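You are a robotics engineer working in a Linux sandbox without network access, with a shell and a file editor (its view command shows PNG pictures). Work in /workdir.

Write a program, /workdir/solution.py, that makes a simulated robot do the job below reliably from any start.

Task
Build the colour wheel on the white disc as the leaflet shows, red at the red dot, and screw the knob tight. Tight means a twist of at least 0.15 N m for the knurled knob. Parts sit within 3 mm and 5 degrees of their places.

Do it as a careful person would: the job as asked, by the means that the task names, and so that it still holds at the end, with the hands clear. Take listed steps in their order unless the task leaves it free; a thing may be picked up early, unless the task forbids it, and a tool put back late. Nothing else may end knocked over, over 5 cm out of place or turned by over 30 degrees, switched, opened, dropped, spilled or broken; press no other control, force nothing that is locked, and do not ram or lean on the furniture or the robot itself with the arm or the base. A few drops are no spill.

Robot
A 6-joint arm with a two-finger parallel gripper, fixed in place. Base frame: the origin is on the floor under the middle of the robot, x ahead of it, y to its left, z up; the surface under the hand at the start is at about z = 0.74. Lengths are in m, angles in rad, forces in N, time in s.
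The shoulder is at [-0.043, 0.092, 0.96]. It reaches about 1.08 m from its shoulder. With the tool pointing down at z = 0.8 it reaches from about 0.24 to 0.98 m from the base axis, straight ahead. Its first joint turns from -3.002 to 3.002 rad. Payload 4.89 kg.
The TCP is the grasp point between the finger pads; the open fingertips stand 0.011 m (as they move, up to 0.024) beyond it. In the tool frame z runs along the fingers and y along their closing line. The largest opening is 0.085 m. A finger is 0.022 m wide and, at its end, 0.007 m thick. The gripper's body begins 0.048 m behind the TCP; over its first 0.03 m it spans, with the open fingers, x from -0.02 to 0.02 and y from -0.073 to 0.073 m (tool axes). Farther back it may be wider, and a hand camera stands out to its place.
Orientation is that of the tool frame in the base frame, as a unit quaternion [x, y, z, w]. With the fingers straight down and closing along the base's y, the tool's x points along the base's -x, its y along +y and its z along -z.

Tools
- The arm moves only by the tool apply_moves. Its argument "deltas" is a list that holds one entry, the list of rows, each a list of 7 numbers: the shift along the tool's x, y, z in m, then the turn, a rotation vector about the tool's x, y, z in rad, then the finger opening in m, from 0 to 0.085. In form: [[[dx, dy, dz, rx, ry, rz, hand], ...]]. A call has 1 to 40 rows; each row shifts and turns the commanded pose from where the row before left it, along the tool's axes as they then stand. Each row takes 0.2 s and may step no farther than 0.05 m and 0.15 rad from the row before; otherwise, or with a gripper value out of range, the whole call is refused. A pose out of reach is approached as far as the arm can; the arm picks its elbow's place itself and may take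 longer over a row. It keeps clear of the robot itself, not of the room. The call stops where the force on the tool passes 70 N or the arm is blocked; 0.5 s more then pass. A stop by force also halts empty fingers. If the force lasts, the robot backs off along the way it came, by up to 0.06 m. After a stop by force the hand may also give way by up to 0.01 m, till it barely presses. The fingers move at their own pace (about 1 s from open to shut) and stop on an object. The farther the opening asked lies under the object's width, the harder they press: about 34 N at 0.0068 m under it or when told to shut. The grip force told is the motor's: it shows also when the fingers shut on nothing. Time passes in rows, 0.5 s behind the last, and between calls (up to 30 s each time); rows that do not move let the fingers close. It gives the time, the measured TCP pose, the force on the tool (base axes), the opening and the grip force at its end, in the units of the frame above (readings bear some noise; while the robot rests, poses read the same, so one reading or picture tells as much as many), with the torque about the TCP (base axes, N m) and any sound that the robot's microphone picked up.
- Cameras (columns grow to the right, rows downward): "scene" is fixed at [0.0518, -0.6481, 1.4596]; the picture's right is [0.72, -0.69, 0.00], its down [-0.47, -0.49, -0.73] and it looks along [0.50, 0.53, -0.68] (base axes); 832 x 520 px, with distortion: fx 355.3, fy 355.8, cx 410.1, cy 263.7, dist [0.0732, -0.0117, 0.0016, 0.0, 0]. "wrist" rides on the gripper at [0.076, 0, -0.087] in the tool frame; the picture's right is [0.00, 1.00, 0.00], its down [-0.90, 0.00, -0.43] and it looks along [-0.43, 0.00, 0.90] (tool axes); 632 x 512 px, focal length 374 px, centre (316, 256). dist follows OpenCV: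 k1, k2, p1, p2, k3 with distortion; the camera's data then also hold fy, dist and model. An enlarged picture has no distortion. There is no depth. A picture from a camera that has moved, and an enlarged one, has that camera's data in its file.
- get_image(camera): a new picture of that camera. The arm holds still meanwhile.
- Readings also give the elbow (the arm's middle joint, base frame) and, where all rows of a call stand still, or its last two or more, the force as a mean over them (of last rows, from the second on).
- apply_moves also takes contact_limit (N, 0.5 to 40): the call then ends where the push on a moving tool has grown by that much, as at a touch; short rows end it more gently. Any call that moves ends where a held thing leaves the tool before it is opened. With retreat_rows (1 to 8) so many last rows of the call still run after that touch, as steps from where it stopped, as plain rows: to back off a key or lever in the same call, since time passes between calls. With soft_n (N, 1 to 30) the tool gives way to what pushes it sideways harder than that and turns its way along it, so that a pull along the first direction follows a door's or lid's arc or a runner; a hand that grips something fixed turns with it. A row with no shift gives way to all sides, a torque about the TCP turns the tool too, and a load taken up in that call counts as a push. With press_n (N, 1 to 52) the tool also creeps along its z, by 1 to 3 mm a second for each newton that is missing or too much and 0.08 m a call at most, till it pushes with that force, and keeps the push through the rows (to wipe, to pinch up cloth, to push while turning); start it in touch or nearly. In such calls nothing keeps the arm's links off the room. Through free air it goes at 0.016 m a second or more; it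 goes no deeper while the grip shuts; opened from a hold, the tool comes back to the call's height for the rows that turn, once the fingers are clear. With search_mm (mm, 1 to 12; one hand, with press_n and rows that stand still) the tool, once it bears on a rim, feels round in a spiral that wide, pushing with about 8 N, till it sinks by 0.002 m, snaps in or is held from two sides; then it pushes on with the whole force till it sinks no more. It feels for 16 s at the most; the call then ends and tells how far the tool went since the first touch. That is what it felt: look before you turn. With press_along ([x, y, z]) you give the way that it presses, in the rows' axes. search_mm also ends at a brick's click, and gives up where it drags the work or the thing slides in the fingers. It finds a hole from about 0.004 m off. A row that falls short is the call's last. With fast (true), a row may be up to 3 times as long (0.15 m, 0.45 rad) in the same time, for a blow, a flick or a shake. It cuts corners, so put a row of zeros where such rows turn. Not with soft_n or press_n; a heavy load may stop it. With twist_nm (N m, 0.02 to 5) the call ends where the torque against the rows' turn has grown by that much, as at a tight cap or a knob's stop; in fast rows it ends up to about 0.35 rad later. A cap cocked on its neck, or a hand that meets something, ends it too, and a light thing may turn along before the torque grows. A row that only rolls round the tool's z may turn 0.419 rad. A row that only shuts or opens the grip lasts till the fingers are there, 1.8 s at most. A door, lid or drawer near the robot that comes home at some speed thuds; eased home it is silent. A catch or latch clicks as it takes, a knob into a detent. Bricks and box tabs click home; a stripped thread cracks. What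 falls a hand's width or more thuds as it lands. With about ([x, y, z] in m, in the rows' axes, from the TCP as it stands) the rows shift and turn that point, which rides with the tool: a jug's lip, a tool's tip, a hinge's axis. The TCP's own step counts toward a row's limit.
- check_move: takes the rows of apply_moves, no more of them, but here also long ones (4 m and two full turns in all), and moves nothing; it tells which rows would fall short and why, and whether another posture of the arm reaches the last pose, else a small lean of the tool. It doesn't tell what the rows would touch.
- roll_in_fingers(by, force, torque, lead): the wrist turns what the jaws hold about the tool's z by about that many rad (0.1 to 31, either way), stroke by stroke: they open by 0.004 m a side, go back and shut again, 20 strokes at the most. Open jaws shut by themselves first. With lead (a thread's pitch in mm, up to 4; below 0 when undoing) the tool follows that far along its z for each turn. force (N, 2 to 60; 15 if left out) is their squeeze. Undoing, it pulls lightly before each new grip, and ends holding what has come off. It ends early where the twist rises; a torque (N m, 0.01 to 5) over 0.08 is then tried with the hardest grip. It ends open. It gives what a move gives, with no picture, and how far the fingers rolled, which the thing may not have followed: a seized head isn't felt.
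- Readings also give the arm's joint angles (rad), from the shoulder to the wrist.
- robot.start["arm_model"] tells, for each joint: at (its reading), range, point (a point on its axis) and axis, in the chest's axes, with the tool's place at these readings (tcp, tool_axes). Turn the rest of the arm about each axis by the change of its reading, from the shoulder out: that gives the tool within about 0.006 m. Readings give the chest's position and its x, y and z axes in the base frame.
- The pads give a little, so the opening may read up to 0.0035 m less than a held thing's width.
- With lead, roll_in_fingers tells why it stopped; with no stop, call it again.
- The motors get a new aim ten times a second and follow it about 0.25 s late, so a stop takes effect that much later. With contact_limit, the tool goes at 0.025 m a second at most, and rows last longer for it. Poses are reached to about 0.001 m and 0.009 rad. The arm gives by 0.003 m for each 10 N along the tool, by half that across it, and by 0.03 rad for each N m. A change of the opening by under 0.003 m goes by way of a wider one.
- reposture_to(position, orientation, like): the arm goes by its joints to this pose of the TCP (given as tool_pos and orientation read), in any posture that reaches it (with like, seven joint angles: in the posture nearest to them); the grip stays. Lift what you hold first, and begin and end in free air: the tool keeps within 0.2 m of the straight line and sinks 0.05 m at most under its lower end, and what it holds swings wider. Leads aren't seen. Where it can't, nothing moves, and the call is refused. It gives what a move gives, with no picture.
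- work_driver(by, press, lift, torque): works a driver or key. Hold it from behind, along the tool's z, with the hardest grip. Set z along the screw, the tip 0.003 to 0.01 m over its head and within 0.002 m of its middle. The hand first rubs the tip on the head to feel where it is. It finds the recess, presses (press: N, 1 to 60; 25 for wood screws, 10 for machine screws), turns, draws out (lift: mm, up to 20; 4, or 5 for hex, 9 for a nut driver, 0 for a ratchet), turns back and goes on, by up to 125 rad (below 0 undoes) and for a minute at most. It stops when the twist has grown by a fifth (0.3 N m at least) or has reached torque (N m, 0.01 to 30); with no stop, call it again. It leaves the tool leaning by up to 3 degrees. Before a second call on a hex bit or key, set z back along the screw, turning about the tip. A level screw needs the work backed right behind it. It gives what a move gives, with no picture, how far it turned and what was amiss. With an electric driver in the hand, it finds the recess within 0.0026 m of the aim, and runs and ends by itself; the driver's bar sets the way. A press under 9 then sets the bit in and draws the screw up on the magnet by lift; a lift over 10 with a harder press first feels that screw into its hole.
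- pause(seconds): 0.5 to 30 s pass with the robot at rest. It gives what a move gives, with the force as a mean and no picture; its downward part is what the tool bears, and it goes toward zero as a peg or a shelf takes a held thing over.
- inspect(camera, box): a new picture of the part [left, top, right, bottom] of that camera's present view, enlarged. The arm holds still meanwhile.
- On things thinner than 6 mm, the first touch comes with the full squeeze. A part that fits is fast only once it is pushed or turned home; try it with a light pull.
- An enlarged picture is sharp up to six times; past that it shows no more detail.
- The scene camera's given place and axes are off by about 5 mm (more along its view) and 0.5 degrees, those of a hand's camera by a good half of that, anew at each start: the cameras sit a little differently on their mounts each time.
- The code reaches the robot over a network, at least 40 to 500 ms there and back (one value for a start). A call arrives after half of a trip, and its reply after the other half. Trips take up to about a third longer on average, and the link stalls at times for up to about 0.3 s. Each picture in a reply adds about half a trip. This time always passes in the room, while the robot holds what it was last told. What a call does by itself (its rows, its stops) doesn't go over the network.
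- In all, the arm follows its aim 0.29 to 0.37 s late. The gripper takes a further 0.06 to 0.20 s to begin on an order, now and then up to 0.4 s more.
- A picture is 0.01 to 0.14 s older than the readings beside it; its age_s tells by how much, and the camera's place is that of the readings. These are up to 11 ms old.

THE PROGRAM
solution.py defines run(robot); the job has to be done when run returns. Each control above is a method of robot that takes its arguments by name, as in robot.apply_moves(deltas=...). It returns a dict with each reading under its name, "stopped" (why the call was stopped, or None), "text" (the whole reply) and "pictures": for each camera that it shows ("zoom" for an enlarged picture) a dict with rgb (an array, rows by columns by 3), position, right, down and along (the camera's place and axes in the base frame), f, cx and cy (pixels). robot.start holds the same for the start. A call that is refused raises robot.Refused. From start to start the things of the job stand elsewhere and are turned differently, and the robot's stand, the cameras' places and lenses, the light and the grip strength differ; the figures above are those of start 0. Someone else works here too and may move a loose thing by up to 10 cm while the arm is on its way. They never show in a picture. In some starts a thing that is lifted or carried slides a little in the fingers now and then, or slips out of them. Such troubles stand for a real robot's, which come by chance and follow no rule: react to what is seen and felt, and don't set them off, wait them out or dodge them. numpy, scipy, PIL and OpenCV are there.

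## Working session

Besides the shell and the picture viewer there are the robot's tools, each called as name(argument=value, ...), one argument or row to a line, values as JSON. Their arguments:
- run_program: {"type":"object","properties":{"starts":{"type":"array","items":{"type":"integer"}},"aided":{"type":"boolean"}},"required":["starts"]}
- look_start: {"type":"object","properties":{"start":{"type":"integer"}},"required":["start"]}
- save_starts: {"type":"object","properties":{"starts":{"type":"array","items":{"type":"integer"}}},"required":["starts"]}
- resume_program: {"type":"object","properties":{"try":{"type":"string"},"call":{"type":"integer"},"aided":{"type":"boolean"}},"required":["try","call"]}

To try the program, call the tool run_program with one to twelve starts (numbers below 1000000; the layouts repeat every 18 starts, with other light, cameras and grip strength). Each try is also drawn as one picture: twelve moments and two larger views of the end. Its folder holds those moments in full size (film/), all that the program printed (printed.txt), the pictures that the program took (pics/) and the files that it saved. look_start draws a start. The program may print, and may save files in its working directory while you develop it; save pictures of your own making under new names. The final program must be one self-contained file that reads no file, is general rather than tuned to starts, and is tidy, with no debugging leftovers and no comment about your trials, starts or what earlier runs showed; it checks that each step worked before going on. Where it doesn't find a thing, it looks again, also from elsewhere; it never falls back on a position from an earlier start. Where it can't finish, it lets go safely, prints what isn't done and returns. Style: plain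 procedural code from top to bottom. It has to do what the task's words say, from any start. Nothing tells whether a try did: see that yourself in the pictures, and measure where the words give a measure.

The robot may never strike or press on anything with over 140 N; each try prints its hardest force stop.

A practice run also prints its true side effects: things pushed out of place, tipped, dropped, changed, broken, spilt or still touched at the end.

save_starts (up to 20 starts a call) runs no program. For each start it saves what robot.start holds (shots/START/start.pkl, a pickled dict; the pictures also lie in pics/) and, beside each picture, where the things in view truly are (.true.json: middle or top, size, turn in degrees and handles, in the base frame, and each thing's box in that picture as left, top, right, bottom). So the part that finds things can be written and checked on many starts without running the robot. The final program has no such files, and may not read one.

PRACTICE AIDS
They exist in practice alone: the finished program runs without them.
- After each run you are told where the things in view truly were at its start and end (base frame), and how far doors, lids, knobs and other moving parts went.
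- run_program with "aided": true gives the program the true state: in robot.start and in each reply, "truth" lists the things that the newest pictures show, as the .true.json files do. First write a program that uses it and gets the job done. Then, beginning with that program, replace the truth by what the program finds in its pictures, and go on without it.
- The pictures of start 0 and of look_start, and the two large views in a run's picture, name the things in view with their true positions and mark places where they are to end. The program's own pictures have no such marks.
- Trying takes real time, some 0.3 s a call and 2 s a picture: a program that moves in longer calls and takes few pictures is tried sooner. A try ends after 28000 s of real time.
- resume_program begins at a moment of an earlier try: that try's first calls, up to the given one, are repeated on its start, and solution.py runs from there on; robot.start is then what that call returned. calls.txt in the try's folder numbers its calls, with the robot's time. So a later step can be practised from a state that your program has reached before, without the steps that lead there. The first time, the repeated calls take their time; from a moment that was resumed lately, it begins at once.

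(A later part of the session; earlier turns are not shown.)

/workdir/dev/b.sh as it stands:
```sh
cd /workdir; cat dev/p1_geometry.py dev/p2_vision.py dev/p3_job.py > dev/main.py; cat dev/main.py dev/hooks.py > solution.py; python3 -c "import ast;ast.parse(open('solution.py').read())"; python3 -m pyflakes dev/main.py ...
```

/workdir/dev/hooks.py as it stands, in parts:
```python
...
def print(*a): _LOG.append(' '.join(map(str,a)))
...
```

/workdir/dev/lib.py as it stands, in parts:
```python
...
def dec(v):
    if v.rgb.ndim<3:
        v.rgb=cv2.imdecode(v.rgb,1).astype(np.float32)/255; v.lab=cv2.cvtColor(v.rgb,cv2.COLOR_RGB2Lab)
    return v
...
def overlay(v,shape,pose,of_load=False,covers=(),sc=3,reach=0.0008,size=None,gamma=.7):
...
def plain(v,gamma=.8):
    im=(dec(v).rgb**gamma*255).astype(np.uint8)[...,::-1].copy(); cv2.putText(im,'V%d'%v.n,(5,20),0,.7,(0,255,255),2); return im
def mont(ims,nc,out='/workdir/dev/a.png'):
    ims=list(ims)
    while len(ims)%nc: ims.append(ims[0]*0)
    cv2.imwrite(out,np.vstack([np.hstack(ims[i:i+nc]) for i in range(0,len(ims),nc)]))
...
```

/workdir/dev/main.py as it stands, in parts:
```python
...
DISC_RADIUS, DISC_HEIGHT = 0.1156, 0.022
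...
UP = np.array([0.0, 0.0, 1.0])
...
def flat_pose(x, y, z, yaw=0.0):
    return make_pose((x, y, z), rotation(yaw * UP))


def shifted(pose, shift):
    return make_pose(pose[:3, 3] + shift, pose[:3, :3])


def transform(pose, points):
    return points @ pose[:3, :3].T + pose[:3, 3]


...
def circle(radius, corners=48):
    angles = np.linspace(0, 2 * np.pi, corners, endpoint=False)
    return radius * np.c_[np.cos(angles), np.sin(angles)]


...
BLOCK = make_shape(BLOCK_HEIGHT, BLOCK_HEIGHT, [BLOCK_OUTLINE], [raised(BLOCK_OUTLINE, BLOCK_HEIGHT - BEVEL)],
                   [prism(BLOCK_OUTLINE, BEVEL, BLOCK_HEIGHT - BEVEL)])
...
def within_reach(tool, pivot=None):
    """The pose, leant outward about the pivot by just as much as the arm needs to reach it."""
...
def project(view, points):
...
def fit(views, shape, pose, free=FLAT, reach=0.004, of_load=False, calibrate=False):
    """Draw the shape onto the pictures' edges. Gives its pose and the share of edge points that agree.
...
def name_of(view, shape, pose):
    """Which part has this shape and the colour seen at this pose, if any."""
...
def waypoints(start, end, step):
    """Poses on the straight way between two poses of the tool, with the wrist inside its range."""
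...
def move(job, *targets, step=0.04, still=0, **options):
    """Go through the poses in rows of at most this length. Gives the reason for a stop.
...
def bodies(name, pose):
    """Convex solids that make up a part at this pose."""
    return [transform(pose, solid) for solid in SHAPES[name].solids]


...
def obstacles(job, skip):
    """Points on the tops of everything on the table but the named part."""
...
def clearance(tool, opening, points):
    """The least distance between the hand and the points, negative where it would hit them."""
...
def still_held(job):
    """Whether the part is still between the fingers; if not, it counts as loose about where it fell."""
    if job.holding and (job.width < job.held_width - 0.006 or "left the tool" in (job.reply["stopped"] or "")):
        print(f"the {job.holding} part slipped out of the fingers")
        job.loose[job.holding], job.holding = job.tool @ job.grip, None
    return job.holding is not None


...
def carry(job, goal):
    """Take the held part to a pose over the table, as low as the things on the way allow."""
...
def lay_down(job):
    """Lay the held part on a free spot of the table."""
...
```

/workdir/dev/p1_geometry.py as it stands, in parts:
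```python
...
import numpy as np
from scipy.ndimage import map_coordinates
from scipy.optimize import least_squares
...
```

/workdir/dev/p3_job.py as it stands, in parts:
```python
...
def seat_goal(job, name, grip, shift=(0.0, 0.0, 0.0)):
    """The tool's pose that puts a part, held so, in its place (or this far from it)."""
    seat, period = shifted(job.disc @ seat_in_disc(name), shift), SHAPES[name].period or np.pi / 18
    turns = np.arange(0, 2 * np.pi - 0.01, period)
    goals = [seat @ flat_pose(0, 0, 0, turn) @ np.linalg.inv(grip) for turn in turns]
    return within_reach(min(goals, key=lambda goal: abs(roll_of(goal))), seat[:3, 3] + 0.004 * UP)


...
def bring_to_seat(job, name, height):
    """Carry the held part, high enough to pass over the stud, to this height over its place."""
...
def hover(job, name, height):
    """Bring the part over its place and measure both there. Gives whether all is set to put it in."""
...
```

```bash
cd /workdir; sed -n 421,900p dev/p3_job.py
```

```text
    free = max((fit([view], shape, shifted(expected, -drop * UP), ANY, 0.006, of_load)
                for drop in (0.0, 0.003, 0.006)), key=lambda found: found[1])
    return free if free[1] > flat[1] + 0.08 else flat


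def pick_up(job, name):
    """Grip a loose part where a last look shows it. Gives whether the hold is fit for assembly.

    Afterwards job.holding tells whether anything was gripped at all.
    """
    way, lean, direct = plan_grip(job, name)
    planned = job.loose[name]
    job.opening = OPEN
    travel(job, within_reach(shifted(grip_pose(planned, way, lean), 0.04 * planned[:3, 2])))
    view = look(job)
    pose, agreement = measure(view, name, planned)
    if agreement < 0.6 or name_of(view, SHAPES[name], pose) != name:
        locate(job, name)
        return False
    job.loose[name] = pose
    if abs(pose[2, 3] - planned[2, 3]) > 0.004 or np.linalg.norm(turn_between(planned, pose)) > 0.1:
        return False

    goal = grip_pose(pose, way, lean)
    above = within_reach(shifted(goal, 0.017 * pose[:3, 2]))
    job.opening = way[4]
    move(job, above, step=0.008, still=2)
    align(job, above)
    blocked = move(job, goal, step=0.002, contact_limit=5.0)
    if not blocked:
        set_fingers(job, way[3] - 0.012)
    if blocked or not -0.004 < job.width - way[3] < (0.0025 if direct else 0.014):
        print(f"the fingers did not get hold of the {name} part")
        set_fingers(job, way[4])
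        job.failed.append((name, way[1:3]))
        locate(job, name)
        return False
    job.holding, job.held_width = name, job.width
    job.grip = np.linalg.inv(job.tool) @ job.loose.pop(name)
    if direct:
        job.grip[1, 3] = 0.0  # the fingers have centred it
    job.failed.clear()
    return direct


def free_spot(job):
    """A pose of the tool that sets the held part down flat, clear of the rest and in easy reach."""
    part, points = job.tool @ job.grip, obstacles(job, job.holding)
    level = rotation(np.cross(part[:3, 2], UP) / np.sinc(tilt_of(part) / np.pi)) @ part[:3, :3]
    upright = tilt_of(make_pose(part[:3, 3], level) @ np.linalg.inv(job.grip)) < 0.1
    turn = np.copysign(0.7, roll_of(job.tool)) if upright else 0.0
    spots = []
    for x in np.arange(job.area[..., 0].min(), job.area[..., 0].max(), 0.02):
        for y in np.arange(job.area[..., 1].min(), job.area[..., 1].max(), 0.02):
            spot = np.array([x, y, job.table])
            inside = cv2.pointPolygonTest(job.area, (float(x), float(y)), True) > -0.02
            if inside and 0.42 < np.hypot(*(spot - SHOULDER)[:2]) < 0.88:
                room = np.linalg.norm(points[:, :2] - spot[:2], axis=1).min()
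                spots.append((np.linalg.norm(spot - part[:3, 3]) + 15 * max(0, 0.07 - room), x, y))
    goals = []
    for cost, x, y in sorted(spots)[:40]:
        swing = np.cross(outward(part[:3, 3]), outward((x, y)))[2] + turn
        goal = make_pose((x, y, job.table), rotation(swing * UP) @ level) @ np.linalg.inv(job.grip)
        cost += 60 * max(0, 0.008 - clearance(goal, job.width + 0.01, points))
        goals.append((cost + (abs(roll_of(goal)) > ROLL_LIMIT - 0.3 * tilt_of(goal)), goal))
    return min(goals, key=lambda goal: goal[0])[1]


def carry(job, goal):
    """Take the held part to a pose over the table, as low as the things on the way allow."""
    points = obstacles(job, job.holding)
    z = max(job.tool[2, 3], goal[2, 3]) + 0.012
    for z in np.arange(z, z + 0.1, 0.01):
        ends = [within_reach(shifted(pose, (z - pose[2, 3]) * UP)) for pose in (job.tool, goal)]
        clear = True
        for tool in waypoints(*ends, 0.015):
            load = np.vstack(bodies(job.holding, tool @ job.grip))
            near = np.linalg.norm(points[:, :2] - (tool @ job.grip)[:2, 3], axis=1) < 0.06
            clear = (clear and clearance(tool, job.width, points) > 0.01
                     and points[near, 2].max(initial=job.table) < load[:, 2].min() - 0.01)
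        if clear:
            break
    for end, step in zip(ends, (0.012, 0.03)):
        if still_held(job):
            move(job, end, step=step)


def lay_down(job):
    """Lay the held part on a free spot of the table."""
    name, goal = job.holding, free_spot(job)
    carry(job, goal)
    if still_held(job):
        move(job, shifted(goal, -0.012 * UP), step=0.004, contact_limit=4.0)
        job.loose[name] = flat_pose(*(job.tool @ job.grip)[:2, 3], job.table, yaw_of(job.tool @ job.grip))
        let_go(job)


# ---------------------------------------------------------------- putting parts in their places

def bring_to_seat(job, name, height):
    """Carry the held part, high enough to pass over the stud, to this height over its place."""
    goal = seat_goal(job, name, job.grip, height * UP)
    high = seat_goal(job, name, job.grip, (STUD_TOP + 0.012 - seat_in_disc(name)[2, 3]) * UP)
    if gap(job.tool, goal) < 0.01:
        high = goal
    rise(job, high[2, 3])
    if still_held(job):
        move(job, high, step=0.03)
    if still_held(job):
        move(job, goal, step=0.004, still=1, contact_limit=5.0)


def hover(job, name, height):
    """Bring the part over its place and measure both there. Gives whether all is set to put it in."""
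    for _ in range(3):
        bring_to_seat(job, name, height)
        if not still_held(job):
            return False
        view = look(job)
        pose, agreement = measure(view, name, job.tool @ job.grip, of_load=True)
        if agreement < 0.65:
            return False
        job.grip, view.load = np.linalg.inv(job.tool) @ pose, bodies(name, pose)
        pose, agreement = fit_disc(job, [view], job.disc)
        if agreement > 0.48:
            job.disc = pose
            goal = seat_goal(job, name, job.grip)
            return (tilt_of(job.grip) < np.radians(4) and abs(roll_of(goal)) < ROLL_LIMIT + 0.1
                    and clearance(goal, job.width, obstacles(job, name)) > 0.0005)
        find_disc(job)
    return False


def height_over_seat(job, name):
    return (job.tool @ job.grip)[2, 3] - (job.disc @ seat_in_disc(name))[2, 3]


def press(job, **options):
    note(job, job.robot.apply_moves(deltas=[[[0.0] * 6 + [job.opening]] * 12], **options))


def put_in(job, name):
    """Lower the held part onto its peg or the stud and let go. Gives whether it went down."""
    if name in HUES:
        rim, rest, height = PEG_HEIGHT, 0.0012, 0.028
    else:
        rim = STUD_TOP - seat_in_disc(name)[2, 3]
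        rest, height = (0.0015 if name == "pointer" else rim - 0.004), rim + 0.012
    for attempt in range(3):
        if not hover(job, name, height):
            return False
        blocked = None
        if name in HUES:  # come in from a little outside, where the neighbours leave more room
            out = (job.disc @ seat_in_disc(name))[:3, 1] * 0.004
            move(job, seat_goal(job, name, job.grip, out + 0.019 * UP), step=0.005)
            blocked = move(job, seat_goal(job, name, job.grip, out + 0.013 * UP), step=0.003, contact_limit=4.0)
        if not blocked:
            align(job, seat_goal(job, name, job.grip, (rim + 0.003) * UP))
            move(job, seat_goal(job, name, job.grip, -0.002 * UP), step=0.002, contact_limit=7.0)
        if still_held(job) and rest < height_over_seat(job, name) < rim + 0.002:
            press(job, press_n=10.0)
        if attempt and still_held(job) and rim - 0.003 < height_over_seat(job, name) < rim + 0.002:
            press(job, press_n=7.0, search_mm=3.5)
        if not still_held(job):
            return False
        if height_over_seat(job, name) < rest:
            let_go(job)
            return True
    return False


def seen_in_place(job, name, view):
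    """Whether the view shows a part in its place on the disc; notes just where it sits."""
    shape, seat = SHAPES[name], job.disc @ seat_in_disc(name)
    top = make_shape(shape.height, shape.level, [], shape.loops, shape.solids * (name == "pointer"))
    pose, agreement = fit([view], top, seat, FLAT if shape.period else (0, 1), 0.004)
    if (agreement < 0.55 or name_of(view, shape, pose) != name
            or gap(pose, seat) > 0.0025 or abs(wrap(yaw_of(pose) - yaw_of(seat))) > np.radians(3.5)):
        return False
    job.fitted[name] = np.linalg.inv(job.disc) @ pose
    return True


def fit_part(job, name):
    """Get one part from the table into its place, whatever goes amiss on the way."""
    for _ in range(12):
        if name not in job.loose:
            locate(job, name)
        direct = pick_up(job, name)
        if not job.holding:
            continue
        if direct and put_in(job, name):
            if name == "knob":
                return
            job.fitted[name] = seat_in_disc(name)
            if any(seen_in_place(job, name, view_disc(job, roll)) for roll in (0.0, 1.4)):
                return
            print(f"the {name} part does not sit in its place")
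            del job.fitted[name]
            job.loose[name] = job.disc @ seat_in_disc(name)
        if still_held(job):
            lay_down(job)
        locate(job, name)
    raise RuntimeError(f"the {name} part could not be put in its place")


def tighten(job):
    """Run the knob down the thread and twist it tight, then feel that it lies on the pointer."""
    for _ in range(4):
        stopped = note(job, job.robot.roll_in_fingers(by=25.0, torque=KNOB_TWIST, lead=KNOB_LEAD))
        job.opening = job.width
        if stopped and "torque asked for" in stopped:
            break
    else:
        raise RuntimeError("the knob's twist did not rise")
    rise(job, job.table + 0.12)
    expected = (job.disc @ seat_in_disc("knob"))[2, 3] + KNOB_HEIGHT
    top = touch_down(job, job.disc[:3, 3], expected, 0.0)
    if top is None or abs(top - expected) > 0.002:
        raise RuntimeError("the knob is not right down on the pointer")
    job.fitted["knob"] = seat_in_disc("knob")


def check_wheel(job):
    """Look the finished wheel over; a part that no view shows in its place does not count as fitted."""
    unseen = PARTS[:-1]
    for roll in (0.0, 1.4, -1.4):
        view = view_disc(job, roll)
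        unseen = [name for name in unseen if not seen_in_place(job, name, view)]
        if not unseen:
            return
    for name in unseen:
        del job.fitted[name]
    raise RuntimeError("parts have left their places")


def withdraw(job):
    """Lay down what the hand still holds and take it clear of the work."""
    if still_held(job):
        lay_down(job)
    set_fingers(job, job.width + 0.009)
    rise(job, job.table + 0.2)


def run(robot):
    job = SimpleNamespace(robot=robot, table=TABLE, mount=np.zeros(6), opening=OPEN, holding=None, grip=None,
                          held_width=0.0, disc=None, leaflet=None, area=None, loose={}, fitted={}, failed=[])
    note(job, robot.start)
    try:
        calibrate(job)
        survey(job)
        for name in PARTS:
            fit_part(job, name)
        tighten(job)
        check_wheel(job)
        print("the wheel is built and the knob is tight")
    except (RuntimeError, robot.Refused) as trouble:
        print(f"stopped: {trouble}; not done: {', '.join(name for name in PARTS if name not in job.fitted)}")
    withdraw(job)
```

```bash
cd /workdir; cat dev/hooks.py dev/drop.py dev/lib.py; cat dev/ev.sh dev/sl.sh; awk '/^def bring_to_seat/,/^def hover/' runs/017_start3/solution.py; nproc; free -g
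```

```text
# ======== development hooks
import pickle as _pk, time as _time
_L=[]; _J=[None]
import builtins as _b
_LOG=[]
def print(*a): _LOG.append(' '.join(map(str,a)))
def _fmt(v):
    if isinstance(v,np.ndarray) and v.shape==(4,4): return '<%.1f %.1f %.1f y%.1f t%.1f>'%(*(v[:3,3]*1000),np.degrees(yaw_of(v)),np.degrees(tilt_of(v)))
    if isinstance(v,np.ndarray): return str(np.round(v,4)) if v.size<9 else 'arr'
    if isinstance(v,(float,np.floating)): return '%.4f'%v
    if isinstance(v,(tuple,list)): return '('+', '.join(_fmt(a) for a in v)+')'
    if isinstance(v,dict): return '{'+', '.join(k+':'+_fmt(a) for k,a in v.items())+'}'
    if isinstance(v,SimpleNamespace): return 'V%d'%v.n if hasattr(v,'n') else ('leaflet '+_fmt(vars(v)) if hasattr(v,'frame') else '.')
    return str(v)[:150]
_depth=[0]
def _trace(name,pre=False):
    f=globals()[name]
    def g(*a,**k):
        if pre: print('  '*_depth[0]+'>',name,_fmt([x for x in a if isinstance(x,(str,float))]),'t=%.0f'%_J[0].reply['time'] if _J[0] else '')
        _depth[0]+=1
        try: r=f(*a,**k)
        finally: _depth[0]-=1
        if not pre or r is not None: print('  '*_depth[0]+name,_fmt([x for x in a if isinstance(x,(str,float))]),'=',_fmt(r))
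        return r
    globals()[name]=g
for _n in 'calibrate survey fit_part pick_up put_in lay_down locate find_disc tighten press'.split(): _trace(_n,True)
for _n in 'disc_in parts_in find_leaflet fallen_part plan_grip free_spot touch_down'.split(): _trace(_n)
_note=note
def note(job,reply):
    _J[0]=job; r=_note(job,reply)
    extra=[l[:90] for l in reply['text'].split('\n') if not l.startswith(('time','tool_pos','orient','ft_','mean force','width','grasp_f','joint','elbow','chest','stopped in'))]
    if r or extra: print('  '*_depth[0]+'! t=%.0f'%reply['time'],_fmt(job.tool),'F',reply['ft_force'],'w',reply['width'],(r or '')[:110],extra)
    return r
_look=look
def look(job):
    v=_look(job); v.n=len(_L)
    _L.append(dict(rgb=cv2.imencode('.png',(v.rgb*255).round().astype(np.uint8))[1],**{k:getattr(v,k) for k in('tool','opening','camera','focal','centre','lens','load')},mount=job.mount.copy(),
        holding=job.holding,grip=None if job.grip is None else job.grip.copy(),disc=job.disc,fitted=dict(job.fitted),loose=dict(job.loose),leaflet=job.leaflet,truth=job.reply.get('truth')))
    return v
_fit=fit
def fit(views,shape,pose,*a,**k):
    p,ag=_fit(views,shape,pose,*a,**k)
    import sys; who=sys._getframe(1).f_code.co_name
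    if who not in('parts_in','fallen_part','<genexpr>','measure'):
        d=np.linalg.inv(pose)@p
        print('  '*_depth[0]+'fit',who,_fmt(views),_fmt(p),'d',np.round(d[:3,3]*1000,1),np.round(np.degrees(Rotation.from_matrix(d[:3,:3]).as_rotvec()),1),'ag %.2f'%ag, np.round(views[0].mount*1000,1) if k.get('calibrate') else '')
    return p,ag
_let_go=let_go
def let_go(job):
    print('  '*_depth[0]+'let_go',_fmt(np.linalg.inv(job.disc@seat_in_disc(job.holding))@job.tool@job.grip),job.reply['ft_force'],'tool tilt %.1f roll %.0f'%(np.degrees(tilt_of(job.tool)),np.degrees(roll_of(job.tool)))); _let_go(job)
_measure=measure
def measure(view,name,pose,of_load=False):
    p,ag=_measure(view,name,pose,of_load); d=np.linalg.inv(pose)@p
    print('  '*_depth[0]+'measure',name,_fmt(view),_fmt(p),'d',np.round(d[:3,3]*1000,1),np.round(np.degrees(Rotation.from_matrix(d[:3,:3]).as_rotvec()),1),'ag %.2f'%ag)
    return p,ag
_hover=hover
def hover(job,name,height):
    r=_hover(job,name,height)
    if not r: print('  '*_depth[0]+'hover FALSE', job.holding, _fmt(job.grip))
    return r
_sip=seen_in_place
def seen_in_place(job,name,view):
    r=_sip(job,name,view)
    if not r: print('  '*_depth[0]+'NOT seen_in_place',name)
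    return r
_run=run
def run(robot):
    t0=_time.process_time()
    try: _run(robot)
    finally:
        _pk.dump(_L,open('views.pkl','wb')); print('cpu %.0f'%(_time.process_time()-t0),'pictures',len(_L)); open('log.txt','w').write('\n'.join(_LOG)+'\n'); _b.print([l for l in _LOG if l.startswith(('stopped','the wheel'))])

# ======== development: drop each part once over the disc
_dropped={}
_rng=np.random.default_rng()
_bts=bring_to_seat
def bring_to_seat(job,name,height):
    if _dropped.get(name,0)>=_N.get(name,_N['*']): return _bts(job,name,height)
    _dropped[name]=_dropped.get(name,0)+1
    high=seat_goal(job,name,job.grip,(STUD_TOP+0.012-seat_in_disc(name)[2,3])*UP)
    rise(job,high[2,3])
    if not still_held(job): return
    W=waypoints(job.aim,high,.03)
    i=_rng.choice([k for k,w in enumerate(W) if gap(w,job.disc)<.135])
    real=job.robot
    class Fake:
        def apply_moves(self,deltas,**k):
            rows=[list(r) for r in deltas[0]][:i+4]
            for r in rows[i+1:]: r[6]=job.held_width+.02
            return real.apply_moves(deltas=[rows],**k)
    job.robot=Fake(); move(job,high,step=.03,still=3); job.robot=real
    set_fingers(job,job.opening); set_fingers(job,job.opening)
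    r=real.get_image(camera='scene')
    v=look_at(job,job.tool[:3,3],.3); r=real.get_image(camera='wrist')
    for t in r.get('truth',[]):
        if name in t['name'].split(): print('DROP',name,'r=%.0f'%(1000*np.hypot(*(np.array(t['centre'][:2])-job.disc[:2,3]))),t['centre'],'tilt',t['tilt'],t['foot_top_z']); job.grip=np.linalg.inv(job.tool)@flat_pose(*t['centre'])@flat_pose(*_rng.normal(0,.02,2),0)
    job.opening=0.0
    job.width=0.0
exec(open('/workdir/dev/main.py').read())
import pickle,time,glob,sys
def rundir(r,s='*'): return sorted(glob.glob('/workdir/runs/%03d_start%s'%(int(r),s)))[0]
def load(r,s='*'):
    V=[]
    for i,d in enumerate(pickle.load(open(rundir(r,s)+'/views.pkl','rb'))):
        V.append(SimpleNamespace(**d,n=i)); V[-1].load=V[-1].load or []
    return V
def dec(v):
    if v.rgb.ndim<3:
        v.rgb=cv2.imdecode(v.rgb,1).astype(np.float32)/255; v.lab=cv2.cvtColor(v.rgb,cv2.COLOR_RGB2Lab)
    return v
def jobof(v): return SimpleNamespace(table=TABLE,fitted=v.fitted,disc=v.disc,leaflet=getattr(v,'leaflet',None) or SimpleNamespace(frame=flat_pose(5,5,0),width=.4),failed=[],loose=v.loose,holding=v.holding,grip=v.grip,tool=v.tool,mount=v.mount)
def overlay(v,shape,pose,of_load=False,covers=(),sc=3,reach=0.0008,size=None,gamma=.7):
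    dec(v); mask=unhidden(v,of_load)
    pts,n,t,ok=find_edges(v,shape,pose,mask,reach)
    px=project(v,transform(pose,pts))
    im=cv2.resize((v.rgb**gamma*255).astype(np.uint8)[...,::-1],None,fx=sc,fy=sc,interpolation=cv2.INTER_CUBIC)
    f=lambda p:tuple(((p+.5)*sc-.5).round().astype(int).tolist())
    for a,b,o in zip(px,t,ok):
        cv2.circle(im,f(a),2,(0,255,0) if o else (0,0,255),-1)
        if o: cv2.line(im,f(a),f(b),(0,255,255),1)
    if size:
        c=f(project(v,transform(pose,np.array([0,0,shape.level])))); im=cv2.getRectSubPix(im,size,c)
    cv2.putText(im,'V%d'%v.n,(5,20),0,.7,(255,255,255),2)
    return im
def plain(v,gamma=.8):
    im=(dec(v).rgb**gamma*255).astype(np.uint8)[...,::-1].copy(); cv2.putText(im,'V%d'%v.n,(5,20),0,.7,(0,255,255),2); return im
def mont(ims,nc,out='/workdir/dev/a.png'):
    ims=list(ims)
    while len(ims)%nc: ims.append(ims[0]*0)
    cv2.imwrite(out,np.vstack([np.hstack(ims[i:i+nc]) for i in range(0,len(ims),nc)]))
def allv(sh): return np.vstack(sh.loops+sh.solids)
def collect(v,sh,P,reach,covers=(),of_load=False):
    pts,n,t,ok=find_edges(v,sh,P,unhidden(v,of_load),reach)
    A=allv(sh); segs=[];o=0
    for l in sh.loops:
        segs+=[(o+i,o+(i+1)%len(l)) for i in range(len(l))]; o+=len(l)
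    for s in sh.solids:
        h=cv2.convexHull(project(v,transform(P,s)).astype(np.float32),returnPoints=False)[:,0]
        segs+=[(o+h[i],o+h[(i+1)%len(h)]) for i in range(len(h))]; o+=len(s)
    segs=np.array(segs); a=A[segs[:,0]]; d=A[segs[:,1]]-a
    pts,n,t=pts[ok],n[ok],t[ok]
    u=np.clip(((pts[:,None]-a)*d).sum(-1)/(d*d).sum(-1),0,1); dist=np.linalg.norm(a+u[...,None]*d-pts[:,None],axis=-1); j=dist.argmin(1)
    return segs[j],u[np.arange(len(j)),j],n,t
def fit_model(mk,g0,items,reach=.0015):
    # items: (view,pose,of_load)
    ng=len(g0); x=np.zeros(ng+3*len(items))
    def po(x,i): return items[i][1]@flat_pose(x[ng+3*i]*1e-3,x[ng+3*i+1]*1e-3,0,x[ng+3*i+2]*1e-2)
    for r in (reach,reach*.6,reach*.6):
        sh=mk(g0+x[:ng]*1e-3)
        E=[collect(v,sh,po(x,i),r,(),ol) for i,(v,p,ol) in enumerate(items)]
        def res(x):
            A0=allv(mk(g0+x[:ng]*1e-3)); out=[]
            for i,(sg,u,n,t) in enumerate(E):
                A=transform(po(x,i),A0); p=A[sg[:,0]]*(1-u[:,None])+A[sg[:,1]]*u[:,None]
                out.append(((project(items[i][0],p)-t)*n).sum(1))
            return np.r_[np.concatenate(out),.2*x]
        x=least_squares(res,x,loss='cauchy',f_scale=.7,max_nfev=12).x
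    return g0+x[:ng]*1e-3,[po(x,i) for i in range(len(items))],np.median(abs(res(x)))
def discshape(job):
    loops, solids = list(DISC.loops), [BOSS] * ("pointer" not in job.fitted)
    solids += [transform(seat_in_disc(name), PEG) for name in HUES if name not in job.fitted]
    for name, place in job.fitted.items():
        loops += [transform(place, loop) for loop in SHAPES[name].loops]
        solids += bodies(name, place)
    return make_shape(DISC_HEIGHT, DISC_HEIGHT, [], loops, solids)
def resid(v,shape,P,reach=.0006,of_load=False,sc=1.5):
    pts,n,t,ok=find_edges(v,shape,P,unhidden(v,of_load),reach); px=project(v,transform(P,pts))
    im=cv2.resize(plain(v),None,fx=sc,fy=sc)
    for a,b,o in zip(px,t,ok):
        f=lambda p:tuple(((p+.5)*sc-.5).round().astype(int).tolist())
        if o: cv2.line(im,f(a),f(a+(b-a)*10),(0,0,0),1)
        cv2.circle(im,f(a),2,(0,255,0) if o and np.linalg.norm(a-b)<max(.8,pixels_for(v,P,.0005)) else (0,0,255),-1)
    return im
# events only: ev.sh RUN
for d in runs/$1_start*; do echo "== $d: $(grep -c . $d/log.txt) lines, $(tail -1 $d/calls.txt), $(tail -1 $d/log.txt)"; grep -v "^time:" $d/log.txt | grep "slipped\|did not\|does not\|FALSE\|NOT seen\|> locate\|> lay_down\|> press\|stopped:\|Trace\|Error\|fallen\|left the\|sound\|thud\|wheel is\|DROP\|> find_disc () t=[1-9]" | grep -v "torque asked" | sed 's/^ *//' | cut -c1-${2:-110} | tr '\n' ';'; echo; done
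# short log: sl.sh file
grep -v "genexpr\|^time:\|^\[(" $1 | sed 's/stopped in row \([0-9]*\): the force on the tool changed.*/touch \1/; s/stopped in row [0-9]*: it sank and bears again.*first touch/sank/; s/ 7[34][09]\.[0-9] y/ y/g; s/ t0\.0>/>/g' | cut -c1-${2:-170}
def bring_to_seat(job, name, height):
    """Carry the held part to this height over its place; a block goes round the stud, not over it."""
    goal = seat_goal(job, name, job.grip, height * UP)
    rise(job, goal[2, 3])
    if not still_held(job):
        return
    targets, centre = [goal], job.disc[:3, 3]
    start, end = ((pose[:3, 3] - centre) * [1, 1, 0] for pose in (job.tool, goal))
    way = (start - end) / max(np.linalg.norm(start - end), 1e-6)
    if name in HUES and -2 * end @ way > 0.03 and np.linalg.norm(start - end) > 0.03:
        entry = end - 2 * (end @ way) * way
        first, last = np.arctan2(entry[1], entry[0]), np.arctan2(end[1], end[0])
        angles = first + wrap(last - first) * np.arange(5) / 5
        targets = [within_reach(tool_pose(centre * [1, 1, 0] + PEG_OUT * heading(angle) + goal[2, 3] * UP,
                                          roll_of(goal))) for angle in angles] + targets
    if move(job, *targets, step=0.03, still=1):
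        set_fingers(job, job.opening)


def check_hold(job, view):
    """Measure how the part sits in the fingers now. Gives whether that could be made out."""
    shape, expected = SHAPES[job.holding], job.tool @ job.grip
    flat = fit([view], shape, expected, FLAT if shape.period else (0, 1), of_load=True)
    slid = max((fit([view], shape, shifted(expected, -drop * UP), ANY, 0.006, of_load=True)
                for drop in (0.0, 0.003, 0.006)), key=lambda found: found[1])
    pose, agreement = slid if slid[1] > flat[1] + 0.08 else flat
    if agreement > 0.7:
        job.grip = np.linalg.inv(job.tool) @ pose
    return agreement > 0.7


def hover(job, name, height):
2
               total        used        free      shared  buff/cache   available
Mem:               3           0           3           0           0           3
Swap:              0           0           0
```

View /workdir/start0/pics/000_scene.png

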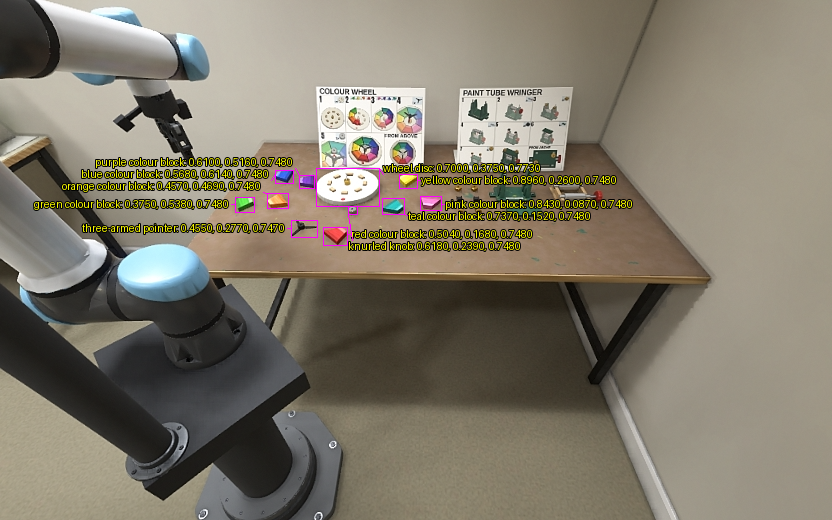

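```bash
cd /workdir; cp dev/main.py dev/main_019.py; python3 - <<'E'
import re
s=open('dev/p3_job.py').read()
a=s.index('def carry(job, goal):'); b=s.index('def lay_down(job):')
s=s[:a]+'''def carry(job, goal, **options):
    """Take the held part to just over a pose of the tool, as low as the things on the way allow."""
    points, path, heights = obstacles(job, job.holding), [job.aim] + waypoints(job.aim, goal, 0.02), []
    for tool in path:
        load = np.vstack(bodies(job.holding, tool @ job.grip))
        near = cdist(points[:, :2], load[:, :2]).min(axis=1) < 0.022
        lift = points[near, 2].max(initial=job.table + DISC_HEIGHT) + 0.01 - load[:, 2].min()
        while clearance(shifted(tool, lift * UP), job.width, points) < 0.006:
            lift += 0.004
        heights.append(tool[2, 3] + lift)
    heights[-1] = max(heights[-1], goal[2, 3])
    path = [within_reach(shifted(tool, (z - tool[2, 3]) * UP)) for tool, z in zip(path, maximum_filter1d(heights, 3))]
    move(job, path[0], step=0.012)
    return move(job, *path[1:], step=0.03, **options) if still_held(job) else None


'''+s[b:]
open('dev/p3_job.py','w').write(s)
E
grep -n "bring_to_seat" dev/p3_job.py; cat dev/t7.py; grep -n "DROP\|fallen" runs/019_start12/log.txt | cut -c1-150
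```

```text
517:def bring_to_seat(job, name, height):
533:        bring_to_seat(job, name, height)
exec(open('/workdir/dev/lib.py').read())
for run in sys.argv[1:]:
  for d in sorted(glob.glob('/workdir/runs/%03d_start*'%int(run))):
    s=d.split('start')[1]; V=load(run,s)
    vs=[dec(v) for v in V if v.camera[2,3]>1.14][:6]
    T=[t for w in V if w.truth for t in w.truth if t['name']=='leaflet']
    j=jobof(vs[0]); L=j.leaflet=find_leaflet(j,vs); t=T[0] if T else dict(centre=[0,0,0],size=[0,0,0],yaw=0)
    c=transform(np.linalg.inv(L.frame),np.array(t['centre']))
    t0=time.time(); P=dict.fromkeys(PARTS,np.eye(4))
    print(s,len(vs),'width %.3f'%L.width,'true front %.3f side %.3f dyaw %.1f'%(c[0]-t['size'][1]/2,c[1],np.degrees(wrap(yaw_of(L.frame)-np.radians(t['yaw']+90)))),t['size'],len(P),[n for n in PARTS if n not in P],np.round(P['knob'][:2,3],3) if 'knob' in P else '','%.0fs'%(time.time()-t0))
24:DROP red r=86 [0.365, 0.636, 0.775] tilt 12 [0.761, 0.79]
32:    fallen_part (red) = <365.5 637.9 767.8 y173.1 t10.9>
61:DROP orange r=102 [0.258, 0.67, 0.77] tilt 0 [0.762, 0.778]
69:    fallen_part (orange) = <257.9 670.4 762.7 y90.1 t0.6>
101:      fallen_part (yellow) = None
119:DROP yellow r=67 [0.404, 0.685, 0.776] tilt 16 [0.756, 0.796]
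127:    fallen_part (yellow) = <402.5 683.1 768.9 y76.8 t16.3>
157:DROP green r=84 [0.285, 0.776, 0.776] tilt 13 [0.762, 0.789]
165:    fallen_part (green) = <286.5 774.7 768.5 y55.4 t14.4>
193:DROP teal r=128 [0.356, 0.847, 0.762] tilt 148 [0.74, 0.784]
201:    fallen_part (teal) = <356.2 842.8 755.9 y177.6 t33.8>
```

```bash
cd /workdir; python3 - <<'E'
s=open('dev/p3_job.py').read()
a=s.index('def carry(job, goal, **options):'); b=s.index('def lay_down(job):')
s=s[:a]+'''def carry(job, goal, **options):
    """Take the held part to a pose of the tool or just over it, as low as the things on the way allow."""
    points, path, heights = obstacles(job, job.holding), [job.aim] + waypoints(job.aim, goal, 0.02), []
    for tool in path:
        middle, load = (tool @ job.grip)[:2, 3], np.vstack(bodies(job.holding, tool @ job.grip))
        radius = np.linalg.norm(load[:, :2] - middle, axis=1).max() + 0.012
        near = np.linalg.norm(points[:, :2] - middle, axis=1) < radius
        lift = points[near, 2].max(initial=job.table + DISC_HEIGHT) + 0.01 - load[:, 2].min()
        while clearance(shifted(tool, lift * UP), job.width, points) < 0.006:
            lift += 0.004
        heights.append(tool[2, 3] + lift)
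    heights[-1] = max(heights[-1], goal[2, 3])
    path = [within_reach(shifted(tool, (z - tool[2, 3]) * UP))
            for tool, z in zip(path, maximum_filter1d(heights, 3))]
    move(job, path[0], step=0.012)
    if still_held(job):
        move(job, *path[1:], step=0.03, **options)


'''+s[b:]
a=s.index('def bring_to_seat('); b=s.index('def hover(')
s=s[:a]+'''def bring_to_seat(job, name, height):
    """Carry the held part to this height over its place, by feel while the bare disc may have been moved."""
    goal = seat_goal(job, name, job.grip, height * UP)
    carry(job, goal, **({} if job.fitted else {"contact_limit": 5.0}))
    if still_held(job):
        move(job, goal, step=0.004, still=1, contact_limit=5.0)


'''+s[b:]
open('dev/p3_job.py','w').write(s)
s=open('dev/p1_geometry.py').read()
s=s.replace("from scipy.ndimage import map_coordinates","from scipy.ndimage import map_coordinates, maximum_filter1d")
open('dev/p1_geometry.py','w').write(s)
E
sh dev/b.sh; sed -n 85,120p runs/019_start12/log.txt | cut -c1-190
```

```text
    measure orange V31 <302.5 670.2 789.0 y138.6 t0.2> d [ 0.  -0.1  0. ] [ 0. -0. -0.] ag 0.99
    fit fit_disc (V31) <347.0 719.3 739.8 y-86.3 t0.0> d [0.4 0.5 0. ] [0. 0. 0.] ag 0.81 
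    ! t=332 <303.3 669.8 792.2 y-41.6 t0.4> F [1.1, -0.4, 0.1] w 0.052 stopped in row 7: the force on the tool changed by as much as was asked; the commanded pose now lies on the ro []
    > press () t=332
    let_go <0.4 -0.0 -0.2 y-0.2 t0.1> [-2.0, -1.9, 10.3] tool tilt 0.3 roll -79
  put_in (orange) = True
  fit fit_disc (V32) <346.6 719.5 739.8 y-86.3 t0.0> d [-0.2 -0.4  0. ] [0. 0. 0.] ag 0.95 
  fit seen_in_place (V32) <303.0 669.9 761.8 y138.4 t0.0> d [ 0.1 -0.1  0. ] [ 0.   0.  -0.3] ag 1.00 
> fit_part (yellow) t=342
  > pick_up (yellow) t=342
    plan_grip (yellow) = ((0, (0, 0), 0, 0.0520, 0.0630, 0.0040, True), 0.0000, True)
    measure yellow V33 <388.2 465.1 739.8 y81.5 t0.0> d [1.6 1.4 0. ] [0.  0.  0.1] ag 0.97
    > locate (yellow) t=347
      parts_in (0.2800) = {knob:<589.6 554.4 739.8 y0.0 t0.0>, pointer:<278.8 497.6 739.8 y70.2 t0.0>, teal:<388.4 465.2 739.8 y81.7 t0.0>}
      parts_in (0.2800) = {pointer:<278.7 496.7 739.8 y70.9 t0.0>, knob:<589.5 553.4 739.8 y0.0 t0.0>, teal:<388.7 464.3 739.8 y81.4 t0.0>}
      parts_in (0.2800) = {pointer:<278.2 497.4 739.8 y70.5 t0.0>, teal:<387.9 464.8 739.8 y81.5 t0.0>}
      fallen_part (yellow) = None
      parts_in (0.3800) = {knob:<589.1 553.9 739.8 y0.0 t0.0>, teal:<388.4 464.8 739.8 y81.5 t0.0>, yellow:<639.5 853.4 739.8 y39.6 t0.0>}
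  pick_up (yellow) = False
  > pick_up (yellow) t=368
    plan_grip (yellow) = ((0.1500, (-0.0030, 0), 0, 0.0520, 0.0630, 0.0040, True), 0.5236, False)
    measure yellow V38 <638.7 852.8 739.8 y39.7 t0.0> d [-0.9  0.1  0. ] [0.  0.  0.1] ag 1.00
  pick_up (yellow) = False
  > lay_down () t=391
    free_spot () = <610.3 640.2 767.6 y-147.4 t30.1>
    ! t=398 <611.5 641.4 767.7 y-147.4 t30.1> F [-0.5, 0.1, 0.9] w 0.0519 stopped in row 11: the force on the tool changed by as much as was asked; the commanded pose now lies on the r []
    let_go <-91.0 -332.2 -21.9 y-60.5 t0.2> [-0.5, 0.1, 0.9] tool tilt 30.1 roll 8
  > locate (yellow) t=400
    parts_in (0.2800) = {pink:<568.3 756.5 739.8 y170.9 t0.0>, knob:<589.0 554.0 739.8 y0.0 t0.0>, yellow:<618.0 646.4 739.8 y33.1 t0.0>}
  > pick_up (yellow) t=402
    plan_grip (yellow) = ((0, (0, 0), 0, 0.0520, 0.0630, 0.0040, True), 0.0000, True)
    measure yellow V40 <618.2 646.3 739.8 y33.0 t0.0> d [ 0.2 -0.2  0. ] [ 0.   0.  -0.1] ag 1.00
  pick_up (yellow) = True
  > put_in (yellow) t=421
DROP yellow r=67 [0.404, 0.685, 0.776] tilt 16 [0.756, 0.796]
the yellow part slipped out of the fingers
```

```bash
cd /workdir; sed -n 1,16p runs/019_start12/log.txt | cut -c1-600; cat > dev/t8.py <<'E'
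exec(open('/workdir/dev/lib.py').read())
V=load(19,12); vs=[dec(v) for v in V if v.camera[2,3]>1.14][:6]
P=flat_pose(.3884,.4652,.7398,np.radians(81.7)); ims=[]
for v in vs:
    px=project(v,transform(P,np.array([0,0,.016]))); print(v.n,px.round(),name_of(v,BLOCK,P),fit([v],BLOCK,P)[1])
    im=plain(v); cv2.circle(im,tuple(px.round().astype(int).tolist()),40,(255,255,255),1); ims.append(im)
mont(ims,3)
E
python3 dev/t8.py
```

```text
> calibrate () t=0
  > find_disc () t=0
      fit fit_disc (V0) <345.3 716.1 745.4 y-86.1 t0.2> d [ 1.8 -0.9  5.4] [-0.2 -0.1 -0.1] ag 0.99 
    disc_in () = <346.0 718.0 740.0 y-86.0 t0.0>
  find_disc () = V0
    ! t=15 <310.6 629.8 785.7 y146.9 t0.2> F [0.1, 0.6, 0.9] w 0.0 stopped in row 34: the force on the tool changed by as much as was asked; the commanded pose now lies on the r []
  touch_down (0.7620, 1.5708) = 0.7618
  fit fit_disc (V0, V1, V2, V3, V4) <346.6 719.6 739.8 y-86.3 t0.0> d [-1.6  0.7  0. ] [ 0.   0.  -0.3] ag 0.96 [ 1.3  0.8  6.2 -0.4 -2.1  1.8]
> survey () t=29
  find_leaflet () = leaflet {frame:<352.2 873.0 739.8 y89.0 t0.0>, width:0.4322}
  parts_in (0.5000) = {knob:<589.5 553.8 739.8 y0.0 t0.0>, red:<522.0 543.1 739.8 y72.5 t0.0>, pointer:<279.3 497.4 739.8 y70.4 t0.0>, orange:<150.5 667.9 739.8 y-14.9 t0.0>, green:<126.7 475.2 739.8 y32.2 t0.0>, teal:<389.0 464.7 739.8 y81.4 t0.0>, pink:<568.7 756.4 739.8 y170.9 t0.0>, blue:<61.9 879.4 739.8 y-79.8 t0.0>, yellow:<639.3 853.1 739.8 y39.7 t0.0>, purple:<17.1 616.5 739.8 y91.8 t0.0>}
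> fit_part (red) t=46
  > pick_up (red) t=46
    plan_grip (red) = ((0, (0, 0), 0, 0.0520, 0.0630, 0.0040, True), 0.0000, True)
    measure red V11 <522.0 543.1 739.8 y72.5 t0.0> d [0. 0. 0.] [0. 0. 0.] ag 0.00
    > locate (red) t=67
5 [148.  72.] teal 0.9736842105263158
6 [-96. -35.] orange 0.0
7 [ 67. 223.] teal 0.9947368421052631
8 [342. 221.] teal 0.8368421052631579
9 [315. -82.] orange 0.0
10 [ 310. -414.] orange 0.0
```

View /workdir/dev/a.png

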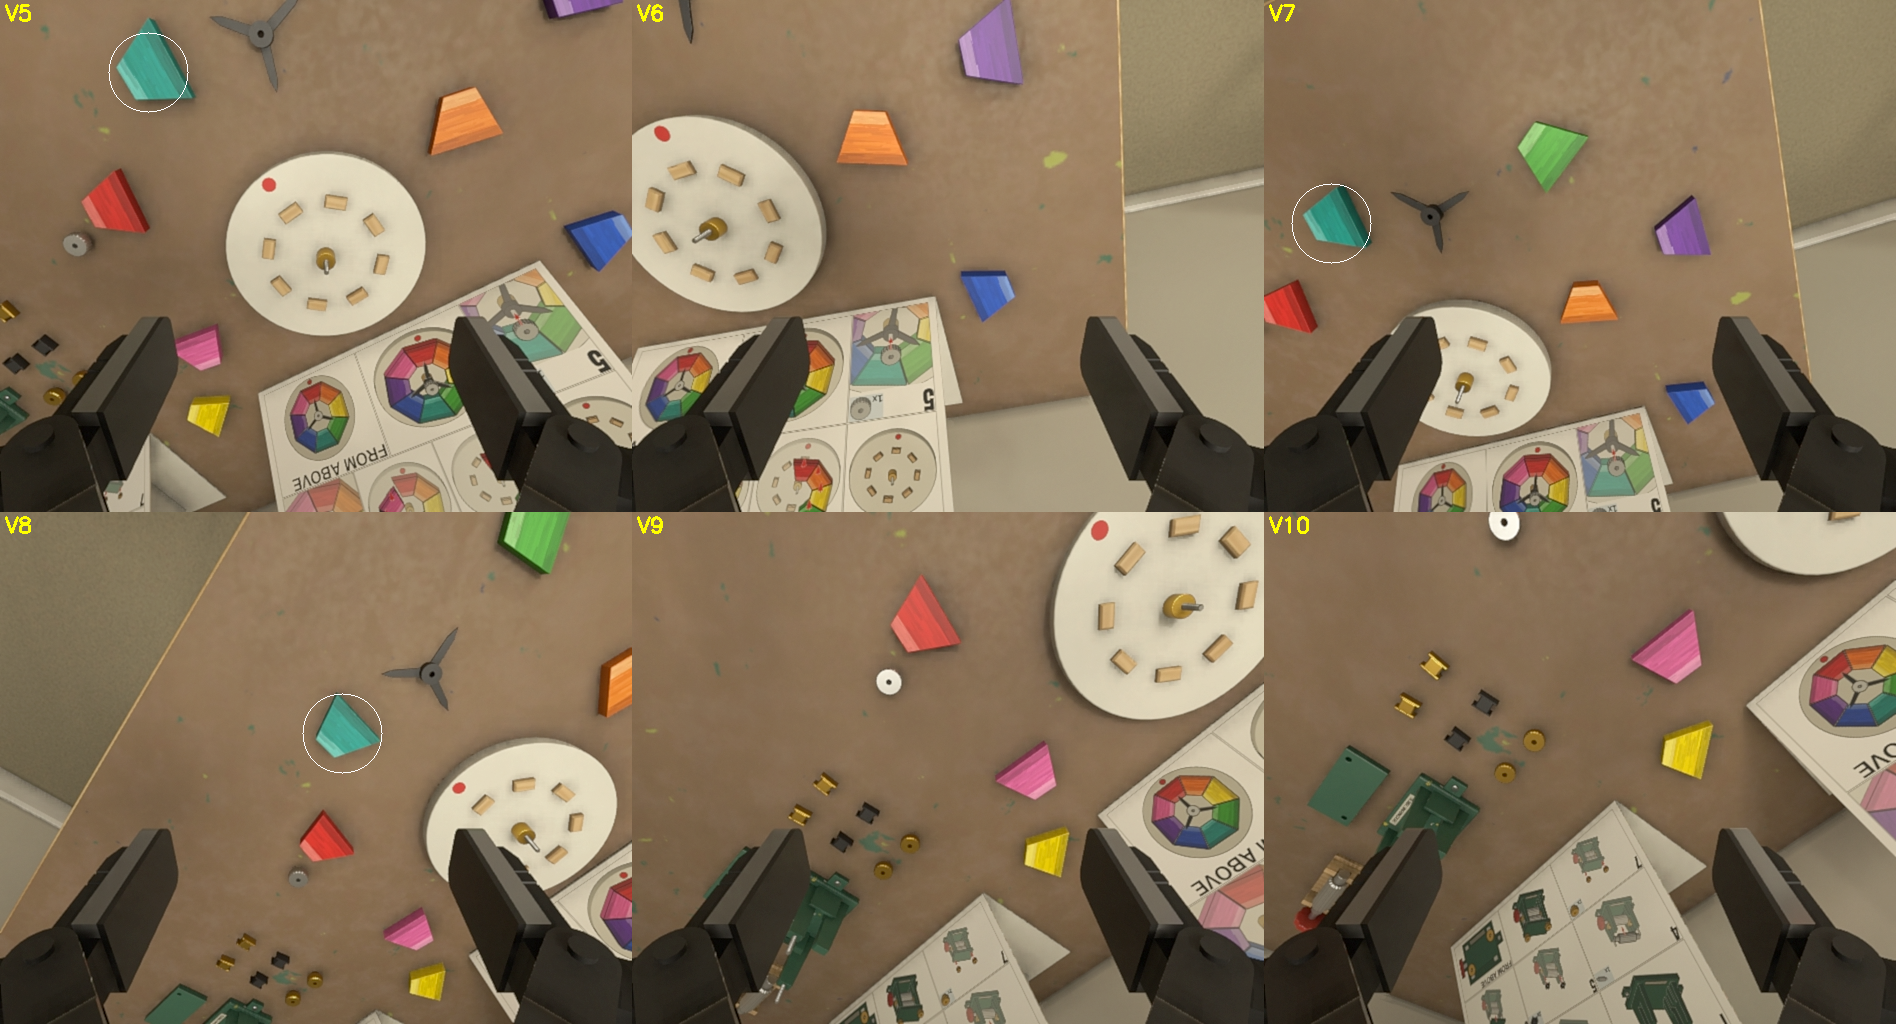

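```bash
cd /workdir; grep -n "yellow:<38" runs/019_start12/log.txt | cut -c1-300; cat > dev/t8.py <<'E'
exec(open('/workdir/dev/lib.py').read())
V=load(19,12); vs=[dec(v) for v in V[11:33]]
P=flat_pose(.3884,.4652,.7398,np.radians(81.7)); ims=[]
for v in vs:
    px=project(v,transform(P,np.array([0,0,.016]))); a=fit([v],BLOCK,P)[1]
    if a>.3 and name_of(v,BLOCK,P)!='teal':
        print(v.n,px.round(),name_of(v,BLOCK,P),a); ims.append(overlay(v,BLOCK,P,sc=1))
mont(ims,min(3,len(ims)))
E
python3 dev/t8.py
```

```text
67:    parts_in (0.2800) = {pointer:<279.6 496.4 739.8 y70.6 t0.0>, yellow:<389.3 463.3 739.8 y81.4 t0.0>}
16 [175. 341.] orange 0.9897959183673469
18 [-72. 373.] green 1.0
26 [179. 411.] yellow 0.9836065573770492
```

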